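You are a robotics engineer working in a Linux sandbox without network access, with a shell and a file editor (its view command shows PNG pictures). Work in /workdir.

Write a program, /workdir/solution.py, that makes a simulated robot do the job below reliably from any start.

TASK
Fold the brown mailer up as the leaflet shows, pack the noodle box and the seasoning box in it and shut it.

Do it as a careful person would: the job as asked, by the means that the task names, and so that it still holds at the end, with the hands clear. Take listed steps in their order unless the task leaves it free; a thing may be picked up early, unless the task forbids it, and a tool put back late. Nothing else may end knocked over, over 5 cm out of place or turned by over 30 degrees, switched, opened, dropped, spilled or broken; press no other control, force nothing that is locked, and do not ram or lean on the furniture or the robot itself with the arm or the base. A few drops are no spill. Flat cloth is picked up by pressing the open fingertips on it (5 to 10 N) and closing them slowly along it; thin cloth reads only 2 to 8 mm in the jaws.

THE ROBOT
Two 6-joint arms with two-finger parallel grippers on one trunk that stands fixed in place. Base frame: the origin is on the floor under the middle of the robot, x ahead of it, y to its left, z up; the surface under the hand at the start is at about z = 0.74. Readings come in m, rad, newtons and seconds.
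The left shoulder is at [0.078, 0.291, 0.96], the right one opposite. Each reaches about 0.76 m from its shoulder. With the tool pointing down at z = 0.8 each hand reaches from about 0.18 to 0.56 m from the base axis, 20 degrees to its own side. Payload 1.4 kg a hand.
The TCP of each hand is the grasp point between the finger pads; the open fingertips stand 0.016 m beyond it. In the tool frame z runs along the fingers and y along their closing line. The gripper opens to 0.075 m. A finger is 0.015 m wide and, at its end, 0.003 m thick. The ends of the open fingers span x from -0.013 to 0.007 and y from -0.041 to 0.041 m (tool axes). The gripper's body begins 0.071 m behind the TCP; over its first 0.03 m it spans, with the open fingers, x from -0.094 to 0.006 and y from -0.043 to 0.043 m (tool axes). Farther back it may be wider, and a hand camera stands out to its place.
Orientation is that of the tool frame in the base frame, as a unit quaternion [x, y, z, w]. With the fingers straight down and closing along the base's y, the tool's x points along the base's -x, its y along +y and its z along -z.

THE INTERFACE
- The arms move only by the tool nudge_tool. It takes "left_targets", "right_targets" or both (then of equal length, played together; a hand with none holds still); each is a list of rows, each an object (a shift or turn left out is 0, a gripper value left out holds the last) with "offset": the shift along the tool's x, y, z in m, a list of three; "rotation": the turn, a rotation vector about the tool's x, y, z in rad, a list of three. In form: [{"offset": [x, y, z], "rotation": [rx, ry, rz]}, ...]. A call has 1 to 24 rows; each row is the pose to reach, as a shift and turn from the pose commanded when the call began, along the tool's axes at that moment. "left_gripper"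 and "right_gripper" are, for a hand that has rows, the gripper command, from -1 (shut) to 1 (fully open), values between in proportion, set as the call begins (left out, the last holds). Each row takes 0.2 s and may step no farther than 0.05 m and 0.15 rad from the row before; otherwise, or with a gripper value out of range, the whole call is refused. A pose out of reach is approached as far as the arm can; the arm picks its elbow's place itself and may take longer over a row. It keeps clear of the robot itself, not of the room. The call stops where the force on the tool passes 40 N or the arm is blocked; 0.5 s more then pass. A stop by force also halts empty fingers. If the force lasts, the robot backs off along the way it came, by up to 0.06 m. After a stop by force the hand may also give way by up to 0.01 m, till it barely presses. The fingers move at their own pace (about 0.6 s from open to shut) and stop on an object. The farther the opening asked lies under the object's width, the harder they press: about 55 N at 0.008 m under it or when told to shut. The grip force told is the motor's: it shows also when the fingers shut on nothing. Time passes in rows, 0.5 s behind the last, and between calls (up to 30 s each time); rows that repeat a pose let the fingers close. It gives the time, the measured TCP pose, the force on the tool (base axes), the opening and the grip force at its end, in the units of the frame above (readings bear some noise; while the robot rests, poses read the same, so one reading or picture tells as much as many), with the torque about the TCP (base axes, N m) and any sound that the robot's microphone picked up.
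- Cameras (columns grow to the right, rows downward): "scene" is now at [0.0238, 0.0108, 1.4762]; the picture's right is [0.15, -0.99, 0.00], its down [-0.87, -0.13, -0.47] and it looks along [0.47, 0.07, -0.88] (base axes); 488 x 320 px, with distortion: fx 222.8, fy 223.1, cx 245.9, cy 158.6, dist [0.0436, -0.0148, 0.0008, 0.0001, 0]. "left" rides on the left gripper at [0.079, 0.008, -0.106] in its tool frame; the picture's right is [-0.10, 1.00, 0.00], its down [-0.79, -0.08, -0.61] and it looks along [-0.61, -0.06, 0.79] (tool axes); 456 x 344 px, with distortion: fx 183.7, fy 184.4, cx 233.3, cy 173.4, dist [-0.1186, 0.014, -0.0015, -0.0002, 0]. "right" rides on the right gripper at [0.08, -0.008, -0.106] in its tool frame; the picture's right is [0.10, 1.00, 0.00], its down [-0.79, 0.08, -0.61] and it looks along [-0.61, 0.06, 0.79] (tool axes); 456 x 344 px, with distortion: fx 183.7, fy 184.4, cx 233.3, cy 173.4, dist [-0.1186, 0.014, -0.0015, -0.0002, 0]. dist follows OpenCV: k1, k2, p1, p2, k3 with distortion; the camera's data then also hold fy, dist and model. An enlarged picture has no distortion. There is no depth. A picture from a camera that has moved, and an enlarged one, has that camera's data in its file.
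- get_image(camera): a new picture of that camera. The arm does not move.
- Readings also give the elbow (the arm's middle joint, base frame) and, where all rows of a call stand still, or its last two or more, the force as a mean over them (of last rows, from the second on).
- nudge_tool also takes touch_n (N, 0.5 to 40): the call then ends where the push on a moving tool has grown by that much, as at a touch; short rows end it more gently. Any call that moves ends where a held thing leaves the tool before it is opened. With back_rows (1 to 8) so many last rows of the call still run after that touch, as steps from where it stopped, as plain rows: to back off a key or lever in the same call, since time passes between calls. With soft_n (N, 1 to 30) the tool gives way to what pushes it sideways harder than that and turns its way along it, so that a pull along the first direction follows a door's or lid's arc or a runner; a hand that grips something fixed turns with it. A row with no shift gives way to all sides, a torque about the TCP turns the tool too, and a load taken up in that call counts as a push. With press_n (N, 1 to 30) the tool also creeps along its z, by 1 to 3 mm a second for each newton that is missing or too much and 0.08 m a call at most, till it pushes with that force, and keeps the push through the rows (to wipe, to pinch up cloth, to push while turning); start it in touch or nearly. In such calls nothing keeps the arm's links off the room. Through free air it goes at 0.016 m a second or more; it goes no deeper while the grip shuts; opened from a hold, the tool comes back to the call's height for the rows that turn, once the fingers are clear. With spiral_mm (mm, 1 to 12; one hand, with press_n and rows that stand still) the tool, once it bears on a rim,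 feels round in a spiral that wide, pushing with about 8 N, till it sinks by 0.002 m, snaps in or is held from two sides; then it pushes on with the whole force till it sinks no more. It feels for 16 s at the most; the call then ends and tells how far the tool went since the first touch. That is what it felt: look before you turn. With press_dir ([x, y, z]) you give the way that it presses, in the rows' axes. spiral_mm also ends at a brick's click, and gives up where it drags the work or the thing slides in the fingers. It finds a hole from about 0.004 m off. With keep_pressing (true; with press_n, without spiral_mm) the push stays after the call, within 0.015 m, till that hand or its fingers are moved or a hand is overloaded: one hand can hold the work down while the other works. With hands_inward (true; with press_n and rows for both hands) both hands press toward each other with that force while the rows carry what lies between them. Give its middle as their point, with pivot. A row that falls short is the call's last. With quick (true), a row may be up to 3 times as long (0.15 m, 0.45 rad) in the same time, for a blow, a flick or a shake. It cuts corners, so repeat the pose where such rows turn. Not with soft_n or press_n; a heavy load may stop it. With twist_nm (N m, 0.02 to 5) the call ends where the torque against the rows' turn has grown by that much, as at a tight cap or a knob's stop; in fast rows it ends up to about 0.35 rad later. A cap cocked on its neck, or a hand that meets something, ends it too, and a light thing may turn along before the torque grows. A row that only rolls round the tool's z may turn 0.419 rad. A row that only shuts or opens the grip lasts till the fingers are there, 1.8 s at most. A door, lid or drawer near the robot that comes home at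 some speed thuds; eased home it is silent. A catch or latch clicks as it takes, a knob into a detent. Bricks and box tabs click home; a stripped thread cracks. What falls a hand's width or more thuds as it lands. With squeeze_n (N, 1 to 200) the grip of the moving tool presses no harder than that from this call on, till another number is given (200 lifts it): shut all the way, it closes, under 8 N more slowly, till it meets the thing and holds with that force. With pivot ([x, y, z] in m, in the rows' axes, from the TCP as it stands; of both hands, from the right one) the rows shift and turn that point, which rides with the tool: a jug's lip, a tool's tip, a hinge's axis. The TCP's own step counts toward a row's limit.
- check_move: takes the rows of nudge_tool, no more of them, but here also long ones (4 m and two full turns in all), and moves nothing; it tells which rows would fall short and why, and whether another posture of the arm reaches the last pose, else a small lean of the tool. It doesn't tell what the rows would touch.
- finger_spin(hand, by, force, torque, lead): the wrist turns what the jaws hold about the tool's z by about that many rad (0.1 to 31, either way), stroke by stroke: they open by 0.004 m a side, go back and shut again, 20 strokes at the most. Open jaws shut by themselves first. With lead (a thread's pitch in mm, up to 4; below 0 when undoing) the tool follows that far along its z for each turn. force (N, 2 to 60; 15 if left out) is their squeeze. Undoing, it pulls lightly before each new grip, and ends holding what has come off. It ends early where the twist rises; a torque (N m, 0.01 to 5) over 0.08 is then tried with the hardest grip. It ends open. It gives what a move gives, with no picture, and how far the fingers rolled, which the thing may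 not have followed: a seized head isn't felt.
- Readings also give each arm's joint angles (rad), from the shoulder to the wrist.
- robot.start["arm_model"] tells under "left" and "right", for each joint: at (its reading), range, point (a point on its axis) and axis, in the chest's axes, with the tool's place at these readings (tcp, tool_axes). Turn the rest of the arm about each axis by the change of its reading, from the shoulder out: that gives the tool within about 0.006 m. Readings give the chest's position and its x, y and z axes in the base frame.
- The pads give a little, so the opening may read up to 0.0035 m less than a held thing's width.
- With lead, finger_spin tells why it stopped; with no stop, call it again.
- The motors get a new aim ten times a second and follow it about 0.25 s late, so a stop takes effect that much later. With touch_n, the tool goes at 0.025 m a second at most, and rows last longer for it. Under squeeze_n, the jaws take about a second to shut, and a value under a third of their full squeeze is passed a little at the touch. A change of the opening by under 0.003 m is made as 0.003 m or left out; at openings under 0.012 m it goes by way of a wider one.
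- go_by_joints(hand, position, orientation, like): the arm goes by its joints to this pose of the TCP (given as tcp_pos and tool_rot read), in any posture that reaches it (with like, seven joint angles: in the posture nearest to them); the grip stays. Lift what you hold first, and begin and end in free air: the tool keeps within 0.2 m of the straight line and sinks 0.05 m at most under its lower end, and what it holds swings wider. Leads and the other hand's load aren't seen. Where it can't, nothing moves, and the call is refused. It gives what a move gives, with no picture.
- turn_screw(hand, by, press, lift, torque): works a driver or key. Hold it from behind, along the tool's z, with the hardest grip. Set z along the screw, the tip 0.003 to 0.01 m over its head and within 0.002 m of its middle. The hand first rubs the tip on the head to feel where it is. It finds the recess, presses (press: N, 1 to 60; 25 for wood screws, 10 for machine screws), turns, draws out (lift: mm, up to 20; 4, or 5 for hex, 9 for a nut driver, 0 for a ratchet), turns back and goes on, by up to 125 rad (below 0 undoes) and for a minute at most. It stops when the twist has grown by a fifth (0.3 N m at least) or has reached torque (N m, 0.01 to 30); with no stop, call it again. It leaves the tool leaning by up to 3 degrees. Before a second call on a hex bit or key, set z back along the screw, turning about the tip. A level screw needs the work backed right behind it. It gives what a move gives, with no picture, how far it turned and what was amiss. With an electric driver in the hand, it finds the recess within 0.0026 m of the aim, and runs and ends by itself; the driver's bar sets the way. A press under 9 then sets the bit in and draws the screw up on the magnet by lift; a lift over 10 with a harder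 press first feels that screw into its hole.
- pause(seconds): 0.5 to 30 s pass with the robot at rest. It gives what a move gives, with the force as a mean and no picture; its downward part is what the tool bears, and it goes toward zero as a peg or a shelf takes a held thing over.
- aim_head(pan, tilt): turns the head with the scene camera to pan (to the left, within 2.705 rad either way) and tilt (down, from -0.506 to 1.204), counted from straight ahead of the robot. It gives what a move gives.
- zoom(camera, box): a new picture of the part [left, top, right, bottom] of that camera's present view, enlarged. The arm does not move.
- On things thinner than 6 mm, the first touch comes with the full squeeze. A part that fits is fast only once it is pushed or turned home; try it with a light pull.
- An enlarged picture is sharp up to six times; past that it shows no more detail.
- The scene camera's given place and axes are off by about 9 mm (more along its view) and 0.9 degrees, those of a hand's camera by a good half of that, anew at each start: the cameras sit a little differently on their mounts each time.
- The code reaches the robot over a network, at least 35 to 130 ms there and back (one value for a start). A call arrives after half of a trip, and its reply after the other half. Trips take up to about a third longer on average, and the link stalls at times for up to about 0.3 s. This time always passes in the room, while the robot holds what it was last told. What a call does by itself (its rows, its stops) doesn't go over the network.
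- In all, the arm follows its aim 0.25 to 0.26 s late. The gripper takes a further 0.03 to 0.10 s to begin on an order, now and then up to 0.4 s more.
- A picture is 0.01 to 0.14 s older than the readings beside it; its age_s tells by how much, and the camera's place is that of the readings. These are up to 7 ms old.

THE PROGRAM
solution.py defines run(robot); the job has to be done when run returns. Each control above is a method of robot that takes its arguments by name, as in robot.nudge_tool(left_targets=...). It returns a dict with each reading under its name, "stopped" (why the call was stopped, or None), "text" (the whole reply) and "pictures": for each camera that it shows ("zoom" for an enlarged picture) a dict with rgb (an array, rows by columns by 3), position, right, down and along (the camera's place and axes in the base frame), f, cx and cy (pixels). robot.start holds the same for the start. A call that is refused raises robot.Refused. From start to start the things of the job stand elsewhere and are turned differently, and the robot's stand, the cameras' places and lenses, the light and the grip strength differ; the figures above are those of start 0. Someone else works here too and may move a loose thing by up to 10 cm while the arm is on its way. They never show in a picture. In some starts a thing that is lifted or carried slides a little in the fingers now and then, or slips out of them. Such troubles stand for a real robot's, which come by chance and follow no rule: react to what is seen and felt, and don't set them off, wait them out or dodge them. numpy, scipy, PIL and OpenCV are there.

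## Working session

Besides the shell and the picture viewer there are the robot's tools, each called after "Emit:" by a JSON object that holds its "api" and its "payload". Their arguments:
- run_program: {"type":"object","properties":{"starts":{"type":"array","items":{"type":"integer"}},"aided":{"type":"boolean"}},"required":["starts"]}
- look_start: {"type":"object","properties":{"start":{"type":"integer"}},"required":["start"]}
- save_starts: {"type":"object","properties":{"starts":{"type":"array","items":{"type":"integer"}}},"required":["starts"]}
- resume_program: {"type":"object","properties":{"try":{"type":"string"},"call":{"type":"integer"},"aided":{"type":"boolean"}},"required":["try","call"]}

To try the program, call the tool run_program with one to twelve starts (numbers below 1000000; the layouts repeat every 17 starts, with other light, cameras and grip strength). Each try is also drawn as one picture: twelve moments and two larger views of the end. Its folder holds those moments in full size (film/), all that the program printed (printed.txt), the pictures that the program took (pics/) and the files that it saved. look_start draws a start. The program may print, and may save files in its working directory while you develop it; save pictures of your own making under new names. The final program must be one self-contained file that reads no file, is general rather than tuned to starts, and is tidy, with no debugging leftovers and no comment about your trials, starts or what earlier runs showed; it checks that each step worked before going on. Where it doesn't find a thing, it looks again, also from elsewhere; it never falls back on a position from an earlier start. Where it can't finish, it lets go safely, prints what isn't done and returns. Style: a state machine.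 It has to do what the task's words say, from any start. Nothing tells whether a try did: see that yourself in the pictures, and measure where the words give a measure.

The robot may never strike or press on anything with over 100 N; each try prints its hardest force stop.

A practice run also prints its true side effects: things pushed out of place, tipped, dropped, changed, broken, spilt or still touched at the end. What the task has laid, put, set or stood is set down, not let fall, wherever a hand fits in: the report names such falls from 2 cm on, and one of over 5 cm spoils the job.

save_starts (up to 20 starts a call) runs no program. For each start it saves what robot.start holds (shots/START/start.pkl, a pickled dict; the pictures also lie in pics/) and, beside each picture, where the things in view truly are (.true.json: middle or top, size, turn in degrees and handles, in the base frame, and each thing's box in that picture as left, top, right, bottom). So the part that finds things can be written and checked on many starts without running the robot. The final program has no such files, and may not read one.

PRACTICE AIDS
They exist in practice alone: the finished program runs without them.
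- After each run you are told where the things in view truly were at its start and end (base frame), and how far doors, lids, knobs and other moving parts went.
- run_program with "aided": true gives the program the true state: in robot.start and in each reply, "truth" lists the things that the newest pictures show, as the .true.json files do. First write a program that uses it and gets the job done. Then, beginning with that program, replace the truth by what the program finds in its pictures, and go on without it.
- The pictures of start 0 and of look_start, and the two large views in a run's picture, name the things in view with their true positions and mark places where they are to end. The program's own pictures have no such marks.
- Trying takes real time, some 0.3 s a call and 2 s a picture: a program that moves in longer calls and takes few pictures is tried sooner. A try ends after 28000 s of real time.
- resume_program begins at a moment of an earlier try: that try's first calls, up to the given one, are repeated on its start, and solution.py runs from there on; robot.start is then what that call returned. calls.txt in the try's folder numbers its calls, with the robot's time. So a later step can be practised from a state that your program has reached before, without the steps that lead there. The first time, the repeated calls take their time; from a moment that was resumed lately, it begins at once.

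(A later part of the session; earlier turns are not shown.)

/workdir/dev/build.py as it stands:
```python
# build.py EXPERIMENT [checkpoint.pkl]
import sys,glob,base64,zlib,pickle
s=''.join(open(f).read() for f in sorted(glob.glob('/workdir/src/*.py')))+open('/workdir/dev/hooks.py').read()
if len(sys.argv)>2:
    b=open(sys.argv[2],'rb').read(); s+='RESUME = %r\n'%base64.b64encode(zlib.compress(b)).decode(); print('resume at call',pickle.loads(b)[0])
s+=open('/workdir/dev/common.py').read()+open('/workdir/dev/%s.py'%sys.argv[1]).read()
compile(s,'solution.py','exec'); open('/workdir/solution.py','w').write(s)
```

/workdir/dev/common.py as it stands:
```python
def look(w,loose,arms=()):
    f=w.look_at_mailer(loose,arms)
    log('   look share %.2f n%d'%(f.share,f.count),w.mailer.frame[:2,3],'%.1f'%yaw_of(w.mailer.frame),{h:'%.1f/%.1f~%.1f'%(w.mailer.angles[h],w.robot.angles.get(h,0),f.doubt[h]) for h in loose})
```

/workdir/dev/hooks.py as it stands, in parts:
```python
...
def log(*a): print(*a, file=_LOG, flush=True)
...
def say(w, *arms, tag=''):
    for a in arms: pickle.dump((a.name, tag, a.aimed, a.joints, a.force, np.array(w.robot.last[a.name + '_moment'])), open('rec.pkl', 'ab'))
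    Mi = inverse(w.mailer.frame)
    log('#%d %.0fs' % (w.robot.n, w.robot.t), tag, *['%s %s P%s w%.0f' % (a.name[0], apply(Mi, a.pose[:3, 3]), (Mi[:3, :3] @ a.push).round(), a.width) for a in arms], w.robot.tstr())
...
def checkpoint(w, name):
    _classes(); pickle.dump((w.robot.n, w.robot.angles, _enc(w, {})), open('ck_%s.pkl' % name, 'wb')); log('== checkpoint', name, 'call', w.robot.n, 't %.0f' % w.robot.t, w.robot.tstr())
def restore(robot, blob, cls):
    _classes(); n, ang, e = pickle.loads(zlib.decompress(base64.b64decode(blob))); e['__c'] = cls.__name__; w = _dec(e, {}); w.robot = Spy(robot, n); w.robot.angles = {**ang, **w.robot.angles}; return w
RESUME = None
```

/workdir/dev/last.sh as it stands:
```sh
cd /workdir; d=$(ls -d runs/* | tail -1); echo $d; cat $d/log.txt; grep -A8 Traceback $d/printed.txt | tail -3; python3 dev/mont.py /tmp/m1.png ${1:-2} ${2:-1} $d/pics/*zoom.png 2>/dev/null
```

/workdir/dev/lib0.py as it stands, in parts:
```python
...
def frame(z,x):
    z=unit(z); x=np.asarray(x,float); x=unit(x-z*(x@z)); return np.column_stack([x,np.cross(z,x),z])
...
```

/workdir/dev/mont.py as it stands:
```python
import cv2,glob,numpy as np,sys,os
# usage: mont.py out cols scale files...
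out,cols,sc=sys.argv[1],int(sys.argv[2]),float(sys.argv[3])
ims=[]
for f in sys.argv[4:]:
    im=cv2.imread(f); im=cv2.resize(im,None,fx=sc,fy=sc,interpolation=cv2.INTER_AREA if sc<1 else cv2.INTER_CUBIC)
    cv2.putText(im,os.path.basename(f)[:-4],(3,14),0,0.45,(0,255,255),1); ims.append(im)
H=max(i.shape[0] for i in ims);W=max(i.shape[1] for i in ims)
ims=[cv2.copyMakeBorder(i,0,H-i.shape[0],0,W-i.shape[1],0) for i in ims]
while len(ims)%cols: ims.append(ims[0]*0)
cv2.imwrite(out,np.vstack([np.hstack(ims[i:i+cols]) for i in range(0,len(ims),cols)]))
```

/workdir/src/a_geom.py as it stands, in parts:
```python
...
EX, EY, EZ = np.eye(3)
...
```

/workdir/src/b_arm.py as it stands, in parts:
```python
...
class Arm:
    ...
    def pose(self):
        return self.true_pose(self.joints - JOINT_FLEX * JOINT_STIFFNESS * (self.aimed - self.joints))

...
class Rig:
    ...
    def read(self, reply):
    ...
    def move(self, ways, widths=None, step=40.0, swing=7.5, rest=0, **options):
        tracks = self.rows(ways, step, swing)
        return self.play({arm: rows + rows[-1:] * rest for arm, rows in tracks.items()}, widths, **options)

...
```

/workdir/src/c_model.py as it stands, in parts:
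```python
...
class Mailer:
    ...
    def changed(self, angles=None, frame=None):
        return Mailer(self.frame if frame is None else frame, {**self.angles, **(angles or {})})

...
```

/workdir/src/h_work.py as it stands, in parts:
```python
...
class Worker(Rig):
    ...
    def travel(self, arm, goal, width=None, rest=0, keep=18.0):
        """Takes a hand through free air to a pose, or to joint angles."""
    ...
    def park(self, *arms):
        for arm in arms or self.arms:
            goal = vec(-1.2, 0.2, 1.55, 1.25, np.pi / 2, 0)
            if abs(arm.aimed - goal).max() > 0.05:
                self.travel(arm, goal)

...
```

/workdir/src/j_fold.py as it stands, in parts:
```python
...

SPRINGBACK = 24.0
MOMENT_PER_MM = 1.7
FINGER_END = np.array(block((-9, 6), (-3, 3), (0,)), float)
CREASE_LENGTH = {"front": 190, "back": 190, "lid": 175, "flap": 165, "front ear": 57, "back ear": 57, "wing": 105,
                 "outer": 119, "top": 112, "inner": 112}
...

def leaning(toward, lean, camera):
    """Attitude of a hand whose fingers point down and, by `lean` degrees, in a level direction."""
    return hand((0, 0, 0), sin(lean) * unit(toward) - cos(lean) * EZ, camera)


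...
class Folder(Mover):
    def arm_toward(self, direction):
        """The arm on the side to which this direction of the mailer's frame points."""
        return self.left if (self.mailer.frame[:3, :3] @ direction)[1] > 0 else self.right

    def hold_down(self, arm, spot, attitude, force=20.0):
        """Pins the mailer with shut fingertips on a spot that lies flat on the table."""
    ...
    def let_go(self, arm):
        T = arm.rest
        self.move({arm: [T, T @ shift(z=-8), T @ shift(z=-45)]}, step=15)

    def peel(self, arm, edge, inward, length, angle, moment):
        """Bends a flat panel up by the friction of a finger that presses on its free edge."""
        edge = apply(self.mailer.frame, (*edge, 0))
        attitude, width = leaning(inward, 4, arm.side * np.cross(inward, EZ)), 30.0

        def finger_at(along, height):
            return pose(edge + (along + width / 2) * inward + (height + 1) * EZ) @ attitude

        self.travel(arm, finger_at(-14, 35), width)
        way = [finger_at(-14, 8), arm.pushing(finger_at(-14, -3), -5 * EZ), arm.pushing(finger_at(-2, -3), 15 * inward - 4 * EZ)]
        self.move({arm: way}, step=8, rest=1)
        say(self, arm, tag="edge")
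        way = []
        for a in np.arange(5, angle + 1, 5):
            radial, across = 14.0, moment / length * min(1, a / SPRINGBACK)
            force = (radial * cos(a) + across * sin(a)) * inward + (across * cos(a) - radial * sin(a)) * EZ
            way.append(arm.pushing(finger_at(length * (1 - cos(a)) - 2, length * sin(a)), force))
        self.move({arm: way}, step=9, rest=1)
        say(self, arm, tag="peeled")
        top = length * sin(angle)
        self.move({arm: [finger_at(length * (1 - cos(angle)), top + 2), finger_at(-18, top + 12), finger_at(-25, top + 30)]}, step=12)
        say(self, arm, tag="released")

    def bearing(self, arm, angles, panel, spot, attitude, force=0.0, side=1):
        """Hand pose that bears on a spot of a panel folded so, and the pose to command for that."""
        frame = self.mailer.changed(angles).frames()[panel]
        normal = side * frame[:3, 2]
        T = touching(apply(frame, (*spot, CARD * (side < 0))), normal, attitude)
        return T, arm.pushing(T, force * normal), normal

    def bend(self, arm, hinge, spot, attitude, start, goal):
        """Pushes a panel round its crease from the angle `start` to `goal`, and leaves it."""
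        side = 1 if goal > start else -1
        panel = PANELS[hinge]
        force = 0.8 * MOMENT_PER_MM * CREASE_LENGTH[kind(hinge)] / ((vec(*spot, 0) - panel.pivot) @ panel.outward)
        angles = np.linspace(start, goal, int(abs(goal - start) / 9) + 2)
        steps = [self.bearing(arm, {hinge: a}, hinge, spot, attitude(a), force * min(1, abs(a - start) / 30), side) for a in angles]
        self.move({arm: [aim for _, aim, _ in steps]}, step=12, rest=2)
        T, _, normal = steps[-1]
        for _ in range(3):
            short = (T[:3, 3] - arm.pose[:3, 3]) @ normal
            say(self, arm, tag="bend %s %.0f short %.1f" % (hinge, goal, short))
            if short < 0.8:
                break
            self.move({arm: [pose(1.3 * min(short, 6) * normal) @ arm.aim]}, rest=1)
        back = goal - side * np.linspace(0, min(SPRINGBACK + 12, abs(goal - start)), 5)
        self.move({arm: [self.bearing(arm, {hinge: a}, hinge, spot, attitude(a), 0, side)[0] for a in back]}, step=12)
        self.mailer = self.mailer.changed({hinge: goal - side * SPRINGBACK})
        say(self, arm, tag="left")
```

```bash
cd /workdir; bash dev/last.sh 3 0.8
```

```text
runs/026_start0
#133 266s hold l [26.8 35.5  5.3] P[ -0.  -2. -24.] w0 M[395, -1, 741] y-2.0 t0 F=54
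#135 273s at 107 r [ 28.3 -44.2  46.7] P[ 0. -0.  0.] w0 M[395, -1, 741] y-2.0 t0 F=107
#136 275s    free r [ 32.1 -97.1  27.9] P[-1. -2.  3.] w0 M[395, -1, 741] y-2.0 t0 F=57
#137 278s at 107 r [ 28.  -44.3  46.5] P[-0. -0.  0.] w0 M[395, -1, 741] y-2.0 t0 F=107
#138 280s    free r [ 31.2 -98.1  28.6] P[-0. -1.  2.] w0 M[395, -1, 741] y-2.0 t0 F=58
#139 283s at 107 r [ 27.9 -46.3  46.5] P[-0.  2. -2.] w0 M[395, -1, 741] y-2.0 t0 F=105
#141 294s waited 10 r [ 28.3 -46.4  46.9] P[-0.  2. -1.] w0 M[395, -1, 741] y-2.0 t0 F=105
#142 297s    free r [ 30.4 -97.   28. ] P[-0. -2.  3.] w0 M[395, -1, 741] y-2.0 t0 F=60
#143 299s at 107 r [ 27.4 -45.6  47. ] P[ 0.  2. -1.] w0 M[395, -1, 741] y-2.0 t0 F=106
#145 331s waited 30 r [ 28.3 -45.7  47.8] P[ 0.  1. -0.] w0 M[395, -1, 741] y-2.0 t0 F=106
#146 333s    free r [ 31.2 -97.4  27.3] P[-0. -2.  3.] w0 M[395, -1, 741] y-2.0 t0 F=61
#147 336s at 130 r [ 29.4 -27.3  41.1] P[-1.  1. -3.] w0 M[395, -1, 741] y-2.0 t0 F=128
#148 338s    free r [ 32.7 -90.6  36. ] P[ 0. -1.  2.] w0 M[395, -1, 741] y-2.0 t0 F=67
#149 341s at 130 r [ 29.5 -26.1  42.4] P[-0.  1. -3.] w0 M[395, -2, 741] y-2.0 t0 F=128
#151 352s waited 10 r [ 29.5 -25.7  41.7] P[ 0.  1. -3.] w0 M[395, -2, 741] y-2.0 t0 F=129
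#152 354s    free r [ 31.5 -89.9  36. ] P[-1. -3.  3.] w0 M[395, -2, 741] y-2.0 t0 F=76
#153 357s at 150 r [ 29.8 -14.7  35.1] P[  0.   3. -10.] w0 M[395, -2, 741] y-2.0 t0 F=142 Lfe=-14 Rfe=-14
#154 359s    free r [ 31.8 -83.6  39.4] P[-1. -3.  3.] w0 M[395, -2, 741] y-2.0 t0 F=80 Lfe=-2 Rfe=-2
#155 362s at 165 r [ 29.7 -10.9  29.4] P[ -1.   5. -19.] w0 M[395, -2, 741] y-2.0 t0 F=149 Lfe=-30 Rfe=-30
#156 365s    free r [ 31.2 -78.7  44.2] P[-0. -2.  3.] w0 M[395, -2, 741] y-2.0 t0 F=84 Lfe=-20 Rfe=-20
#157 368s at 165 r [31.1 -7.9 26.9] P[ -1.   3. -16.] w0 M[395, -2, 741] y-2.0 t0 F=153 Lfe=-47 Rfe=-47
#159 379s waited 10 r [31.7 -6.2 22.5] P[-1.  0. -9.] w0 M[395, -2, 741] y-2.0 t0 F=158 Lfe=-68 Rfe=-68
#160 382s    free r [ 31.1 -78.8  43.5] P[ 1. -1.  3.] w0 M[395, -2, 741] y-2.0 t0 F=94 Lfe=-38 Rfe=-38
#162 413s later r [ 30.  -78.9  43.2] P[ 0. -1.  2.] w0 M[395, -2, 741] y-2.0 t0 F=94 Lfe=-38 Rfe=-38
```

```bash
cd /workdir
python3 - <<'E'
s=open('src/j_fold.py').read()
a=s.index("    def bend(self")
s=s[:a]+'''    def bend(self, arm, hinge, spot, attitude, start, goal, seconds=8.0):
        """Pushes a panel round its crease from the angle `start` to `goal`, lets the fold set and leaves it."""
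        side = 1 if goal > start else -1
        angles = np.linspace(start, goal, int(abs(goal - start) / 9) + 2)
        steps = [self.bearing(arm, {hinge: a}, hinge, spot, attitude(a), 1.5 * min(1, abs(a - start) / 30), side) for a in angles]
        self.move({arm: [aim for _, aim, _ in steps]}, step=12, rest=2)
        T, _, normal = steps[-1]
        for _ in range(2):
            short = (T[:3, 3] - arm.pose[:3, 3]) @ normal
            say(self, arm, tag="bend %s %.0f short %.1f" % (hinge, goal, short))
            if short < 1.0:
                break
            self.move({arm: [pose(min(short, 5) * normal) @ arm.aim]}, rest=1)
        self.read(self.robot.pause(seconds=seconds))
        rest = set_angle(goal)
        back = np.linspace(goal, rest - side * 14, 7)
        self.move({arm: [self.bearing(arm, {hinge: a}, hinge, spot, attitude(a), 0, side)[0] for a in back]}, step=15)
        self.mailer = self.mailer.changed({hinge: rest})
        say(self, arm, tag="left")
'''
s=s.replace('''SPRINGBACK = 24.0
MOMENT_PER_MM = 1.7
''','')
a=s.index("CREASE_LENGTH"); b=s.index("def leaning")
s=s[:a]+'''

def set_angle(folded):
    """The angle to which a crease springs back from this fold."""
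    return 0.6 * folded - 3


'''+s[b:]
s=s.replace("min(1, a / SPRINGBACK)","min(1, a / 20)")
open('src/j_fold.py','w').write(s)
E
cat > dev/x4.py <<'E'
def run(robot):
  w=restore(robot,RESUME,Folder)
  try:
    A,B=w.arm_toward(-EY),w.arm_toward(EY)
    far=np.sign(w.mailer.frame[0,0]); Y=w.mailer.frame[:3,1]; near=-far*w.mailer.frame[:3,0]
    X0=30*far
    w.hold_down(A,(0,195),leaning(Y,45,near)); say(w,A,tag='hold')
    w.peel(B,(0,293.6),-Y,56.6,50,290)
    w.mailer=w.mailer.changed({'flap':18}); look(w,{'flap':10})
    w.let_go(A); w.hold_down(A,(0,-25),leaning(Y,55,near),15); say(w,A,tag='hold')
    look(w,{'flap':10})
    f0=w.mailer.angles['flap']; spot=(0,275); att=leaning(-Y,55,near)
    T=w.bearing(B,{'flap':9},'flap',spot,att)[0]
    w.travel(B,pose(35*Y+25*EZ)@T,0); w.move({B:[pose(30*Y)@T,T]},step=12)
    w.move({B:[w.bearing(B,{'back':t,'lid':12*min(1,t/24),'flap':f0+5*min(1,t/24)},'flap',spot,att,1.0)[1] for t in (4,8,12,18,*range(24,105,8))]},step=20,rest=1); say(w,B,tag='raise')
    w.robot.pause(seconds=5)
    w.move({B:[w.bearing(B,{'back':t,'lid':l,'flap':f0},'flap',spot,att)[1] for t,l in ((92,9),(80,5),(68,2),(56,0),(44,0))]},step=25); say(w,B,tag='left')
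    w.mailer=w.mailer.changed({'back':52}); look(w,{'flap':5,'back':10,'lid':8})
    att=lambda a: leaning(-Y,np.interp(a,(95,140),(65,35)),near); b0=w.mailer.angles['back']-10
    T=w.bearing(B,{'back':b0},'back',(0,108),att(0))[0]
    w.travel(B,pose(80*Y+5*EZ)@T,0,keep=8)
    w.bend(B,'back',(0,108),att,b0,138)
    w.move({B:[pose(60*Y+10*EZ)@B.pose]}); look(w,{'flap':5,'back':10,'lid':8})
    w.let_go(A); w.park(A); look(w,{'flap':5,'back':10,'lid':8})
    checkpoint(w,'back')
    w.hold_down(B,(X0,18),leaning(-Y,3,near)); say(w,B,tag='hold')
    w.peel(A,(X0,-121),Y,62,50,330)
    w.mailer=w.mailer.changed({'front':18}); look(w,{'front':10,'back':5})
    att=lambda a: leaning(Y,np.interp(a,(95,140),(55,45)),near)
    T=w.bearing(A,{'front':8},'front',(X0,-106),att(0))[0]
    w.travel(A,pose(-30*Y+25*EZ)@T,0); w.move({A:[pose(-25*Y)@T]})
    w.bend(A,'front',(X0,-106),att,8,138)
    w.move({A:[pose(-40*Y+40*EZ)@A.pose]})
    w.let_go(B); w.park(); look(w,{'flap':5,'back':10,'lid':8,'front':8})
    checkpoint(w,'walls')
  except Exception: log(traceback.format_exc())
E
python3 dev/build.py x4 runs/020_start0/ck_flat.pkl
```

```text
resume at call 115
```

Emit:
{"api": "resume_program", "payload": {"try": "020_start0", "call": 115, "aided": true}}

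```text
start 0: the program ran to its end; ended at 343 s after 45 calls; force stops 2, the hardest at 40 N; side effects: none; picture: runs/027_start0/film.png
truly, at the start (base frame, m): brown mailer middle [0.408, -0.043, 0.741], turned -27.0 degrees; noodle box middle [0.5, 0.472, 0.751], turned 47.0 degrees; brown mailer inside top [0.41, -0.039, 0.743], turned -27.0 degrees; seasoning box middle [0.326, -0.277, 0.749], turned 115.0 degrees; brown mailer front wall middle [0.367, -0.123, 0.741], turned to 0.0 degrees (shut 90.0, open 0.0); brown mailer left front ear middle [0.26, -0.066, 0.741], turned to -0.0 degrees (shut 90.0, open 0.0); brown mailer left outer wall middle [0.293, 0.017, 0.741], turned to -0.0 degrees (shut 90.0, open 0.0); brown mailer left back ear middle [0.342, 0.092, 0.741], turned to 0.0 degrees (shut 90.0, open 0.0); brown mailer left lid wing middle [0.393, 0.168, 0.741], turned to 0.0 degrees (shut 90.0, open 0.0); brown mailer left wall top middle [0.262, 0.033, 0.741], turned to -0.0 degrees (shut 90.0, open 0.0); brown mailer left inner wall middle [0.231, 0.049, 0.741], turned to -0.0 degrees (shut 90.0, open 0.0); brown mailer right front ear middle [0.475, -0.178, 0.741], turned to -0.0 degrees (shut 90.0, open 0.0); brown mailer back wall middle [0.45, 0.038, 0.741], turned to -0.0 degrees (shut 90.0, open 0.0); brown mailer right outer wall middle [0.524, -0.103, 0.741], turned to -0.0 degrees (shut 90.0, open 0.0); brown mailer lid middle [0.491, 0.117, 0.741], turned to -0.0 degrees (shut 90.0, open 0.0); brown mailer right wall top middle [0.554, -0.119, 0.741], turned to 0.0 degrees (shut 90.0, open 0.0)
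truly, at the end (base frame, m): brown mailer middle [0.394, 0.021, 0.741], turned -2.0 degrees; noodle box middle [0.464, 0.47, 0.751], turned 1.0 degrees; brown mailer inside top [0.394, 0.025, 0.743], turned -2.0 degrees; seasoning box middle [0.32, -0.453, 0.749], turned 180.0 degrees; brown mailer front wall middle [0.39, -0.07, 0.742], turned to 0.0 degrees (shut 90.0, open 0.0); brown mailer tuck flap middle [0.399, 0.127, 0.94], turned to 19.8 degrees (shut 90.0, open 0.0); brown mailer right front ear middle [0.511, -0.074, 0.742], turned to 0.1 degrees (shut 90.0, open 0.0); brown mailer lid middle [0.398, 0.113, 0.857], turned to 0.4 degrees (shut 90.0, open 0.0); brown mailer right lid wing middle [0.508, 0.109, 0.858], turned to 0.2 degrees (shut 90.0, open 0.0); brown mailer left front ear middle [0.269, -0.063, 0.742], turned to 0.1 degrees (shut 90.0, open 0.0); brown mailer right outer wall middle [0.524, 0.015, 0.742], turned to 0.0 degrees (shut 90.0, open 0.0); brown mailer left lid wing middle [0.288, 0.118, 0.858], turned to 0.1 degrees (shut 90.0, open 0.0); brown mailer back wall middle [0.397, 0.088, 0.772], turned to 73.6 degrees (shut 90.0, open 0.0); brown mailer right wall top middle [0.559, 0.014, 0.742], turned to -0.0 degrees (shut 90.0, open 0.0); brown mailer right back ear middle [0.518, 0.083, 0.77], turned to -1.2 degrees (shut 90.0, open 0.0); brown mailer left outer wall middle [0.264, 0.026, 0.742], turned to 0.0 degrees (shut 90.0, open 0.0)
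truly, parts that move: brown mailer front wall turns from 90 (shut) to 0 (open) degrees: 0 at the start, 0 to 0.1 on the way, 0 at the end; brown mailer left front ear turns from 90 (shut) to 0 (open) degrees: -0 at the start, -0 to 0.1 on the way, 0.1 at the end; brown mailer left outer wall turns from 90 (shut) to 0 (open) degrees: -0 at the start, -0 to 0.2 on the way, 0 at the end; brown mailer left back ear turns from 90 (shut) to 0 (open) degrees: 0 at the start, -2.8 to 0.3 on the way, -1.2 at the end; brown mailer left lid wing turns from 90 (shut) to 0 (open) degrees: 0 at the start, 0 to 0.1 on the way, 0.1 at the end; brown mailer left wall top turns from 90 (shut) to 0 (open) degrees: -0 at the start, -0.1 to -0 on the way, -0.1 at the end; brown mailer left inner wall turns from 90 (shut) to 0 (open) degrees: -0 at the start, -0 to -0 on the way, -0 at the end; brown mailer right front ear turns from 90 (shut) to 0 (open) degrees: -0 at the start, -0 to 0.1 on the way, 0.1 at the end
```

```bash
cd /workdir; bash dev/last.sh 3 0.8
```

```text
runs/027_start0
#118 230s hold r [ -4.8 195.8   4.3] P[  0.   2. -25.] w0 M[395, 0, 742] y-2.0 t0 
#120 237s edge l [ -2.5 277.5   0.4] P[  0. -14.  -6.] w31 M[395, 0, 742] y-2.0 t0 
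#121 240s peeled l [ -2.6 261.2  39.7] P[  1. -13.   1.] w31 M[395, 0, 742] y-2.0 t0 T=44
#122 242s released l [  0.9 301.8  71.4] P[0. 1. 3.] w30 M[395, 0, 742] y-2.0 t0 T=18
   look share 0.82 n181 [398.1   0.8] -2.2 {'flap': '17.3/18.2~2.6'}
#126 250s hold r [ -5.8 -25.3   5.1] P[  1.   2. -18.] w0 M[395, 0, 741] y-2.0 t0 T=18
   look share 0.82 n228 [398.2   1.5] -2.1 {'flap': '18.1/18.2~2.6'}
#131 262s raise l [ -4.4 -33.  194.3] P[ 2. -3. -2.] w0 M[395, 0, 741] y-2.0 t0 B=104 Lid=10 T=25
#133 271s left l [  2.1 207.  160.9] P[-1.  0. -1.] w0 M[395, 1, 741] y-2.0 t0 B=54 Lid=1 T=20
   look share 0.81 n217 [398.    1.9] -2.1 {'flap': '20.5/20.0~1.2', 'back': '54.0/54.1~1.0', 'lid': '1.3/1.0~1.5'}
#136 278s bend back 138 short 0.0 l [-0.2 20.1 39. ] P[-1. -1. -6.] w0 M[395, 1, 741] y-2.0 t0 B=136 Lbe=-2 Rbe=-2 T=20
#138 289s left l [ 2.4 81.8 43.8] P[-2.  3.  2.] w0 M[395, 1, 741] y-2.0 t0 B=78 Lbe=-1 Rbe=-1 T=20
   look share 0.64 n188 [397.8   2.4] -2.2 {'flap': '19.4/19.9~1.1', 'back': '77.4/77.5~0.8', 'lid': '1.3/0.6~1.3'}
   look share 0.70 n235 [397.8   2.4] -2.1 {'flap': '19.9/19.9~1.0', 'back': '77.3/77.5~0.8', 'lid': '1.3/0.6~1.2'}
== checkpoint back call 143 t 296 M[395, 1, 741] y-2.0 t0 B=78 Lbe=-1 Rbe=-1 T=20
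#145 306s hold l [26.  18.7  1.3] P[  1.   0. -18.] w0 M[395, 1, 741] y-2.0 t0 B=78 Lbe=-1 Rbe=-1
#147 313s edge r [  28.3 -105.3    0. ] P[ 1. 15. -1.] w31 M[395, 1, 741] y-2.0 t0 B=78 Lbe=-1 Rbe=-1
   !! #148 stopped in row 7 (left hand): the force on the tool passed its limit at 40 N (the readings are from after the stop); the commanded pose is now the measured one
#148 315s peeled r [ 33.6 -88.3  21. ] P[0. 0. 0.] w30 M[395, 4, 741] y-2.0 t0 B=76 Lbe=-1 Rbe=-1
#149 318s released r [  27.6 -134.7   72.3] P[1. 0. 9.] w30 M[395, 4, 741] y-2.0 t0 B=76 Lbe=-1 Rbe=-1
   look share 0.77 n165 [397.4   5.9] -1.8 {'front': '2.5/0.0~2.8', 'back': '75.4/75.5~0.2'}
   !! #153 stopped in row 4 (right hand): the force on the tool passed its limit at 40 N (the readings are from after the stop); the commanded pose is now the measured one
#153 323s bend front 138 short 44.6 r [  26.8 -125.5    3.9] P[0. 0. 0.] w0 M[395, 4, 741] y-2.0 t0 B=76 Lbe=-1 Rbe=-1
#154 324s bend front 138 short 42.3 r [  24.9 -124.4    1.8] P[ 1.  3. -2.] w0 M[395, 4, 741] y-2.0 t0 B=76 Lbe=-1 Rbe=-1
#157 337s left r [ 32.9 -84.3  37.6] P[-1. -1.  4.] w0 M[394, 21, 741] y-2.0 t0 B=74 Lbe=-1 Rbe=-1
   !! #160 left hand out of reach, approached as far as the arm can: row 6 (row 6: joint 4 at its end (1 is at the shoulder); short by 0.032 m and 0.052 rad)
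Traceback (most recent call last):
  File "solution.py", line 1447, in run
    w.let_go(B); w.park(); look(w,{'flap':5,'back':10,'lid':8,'front':8})
                 ~~~~~~^^
  File "solution.py", line 977, in park
    self.travel(arm, goal)
    ~~~~~~~~~~~^^^^^^^^^^^
  File "solution.py", line 971, in travel
    raise Trouble("the %s arm was stopped on its way" % arm.name)
<run_path>.Trouble: the left arm was stopped on its way
```

```bash
cd /workdir && ls && wc -l src/*.py dev/*.py
```

```text
dev
log.txt
pics
runs
shots
solution.py
src
start0
  112 src/a_geom.py
  208 src/b_arm.py
  121 src/c_model.py
  144 src/d_body.py
  161 src/e_vision.py
   61 src/f_calib.py
  120 src/g_survey.py
  165 src/h_work.py
  167 src/i_place.py
   93 src/j_fold.py
    7 dev/build.py
   20 dev/cal.py
    3 dev/common.py
   17 dev/e1.py
   28 dev/e2.py
   19 dev/e3.py
   17 dev/e4.py
   27 dev/ex.py
   52 dev/fit0.py
   34 dev/fit1.py
   57 dev/hooks.py
   24 dev/kin.py
   55 dev/lib0.py
   30 dev/load.py
   27 dev/mock.py
   11 dev/mont.py
   15 dev/x1.py
   17 dev/x2.py
   31 dev/x3.py
   36 dev/x4.py
   17 dev/x5.py
 1896 total
```

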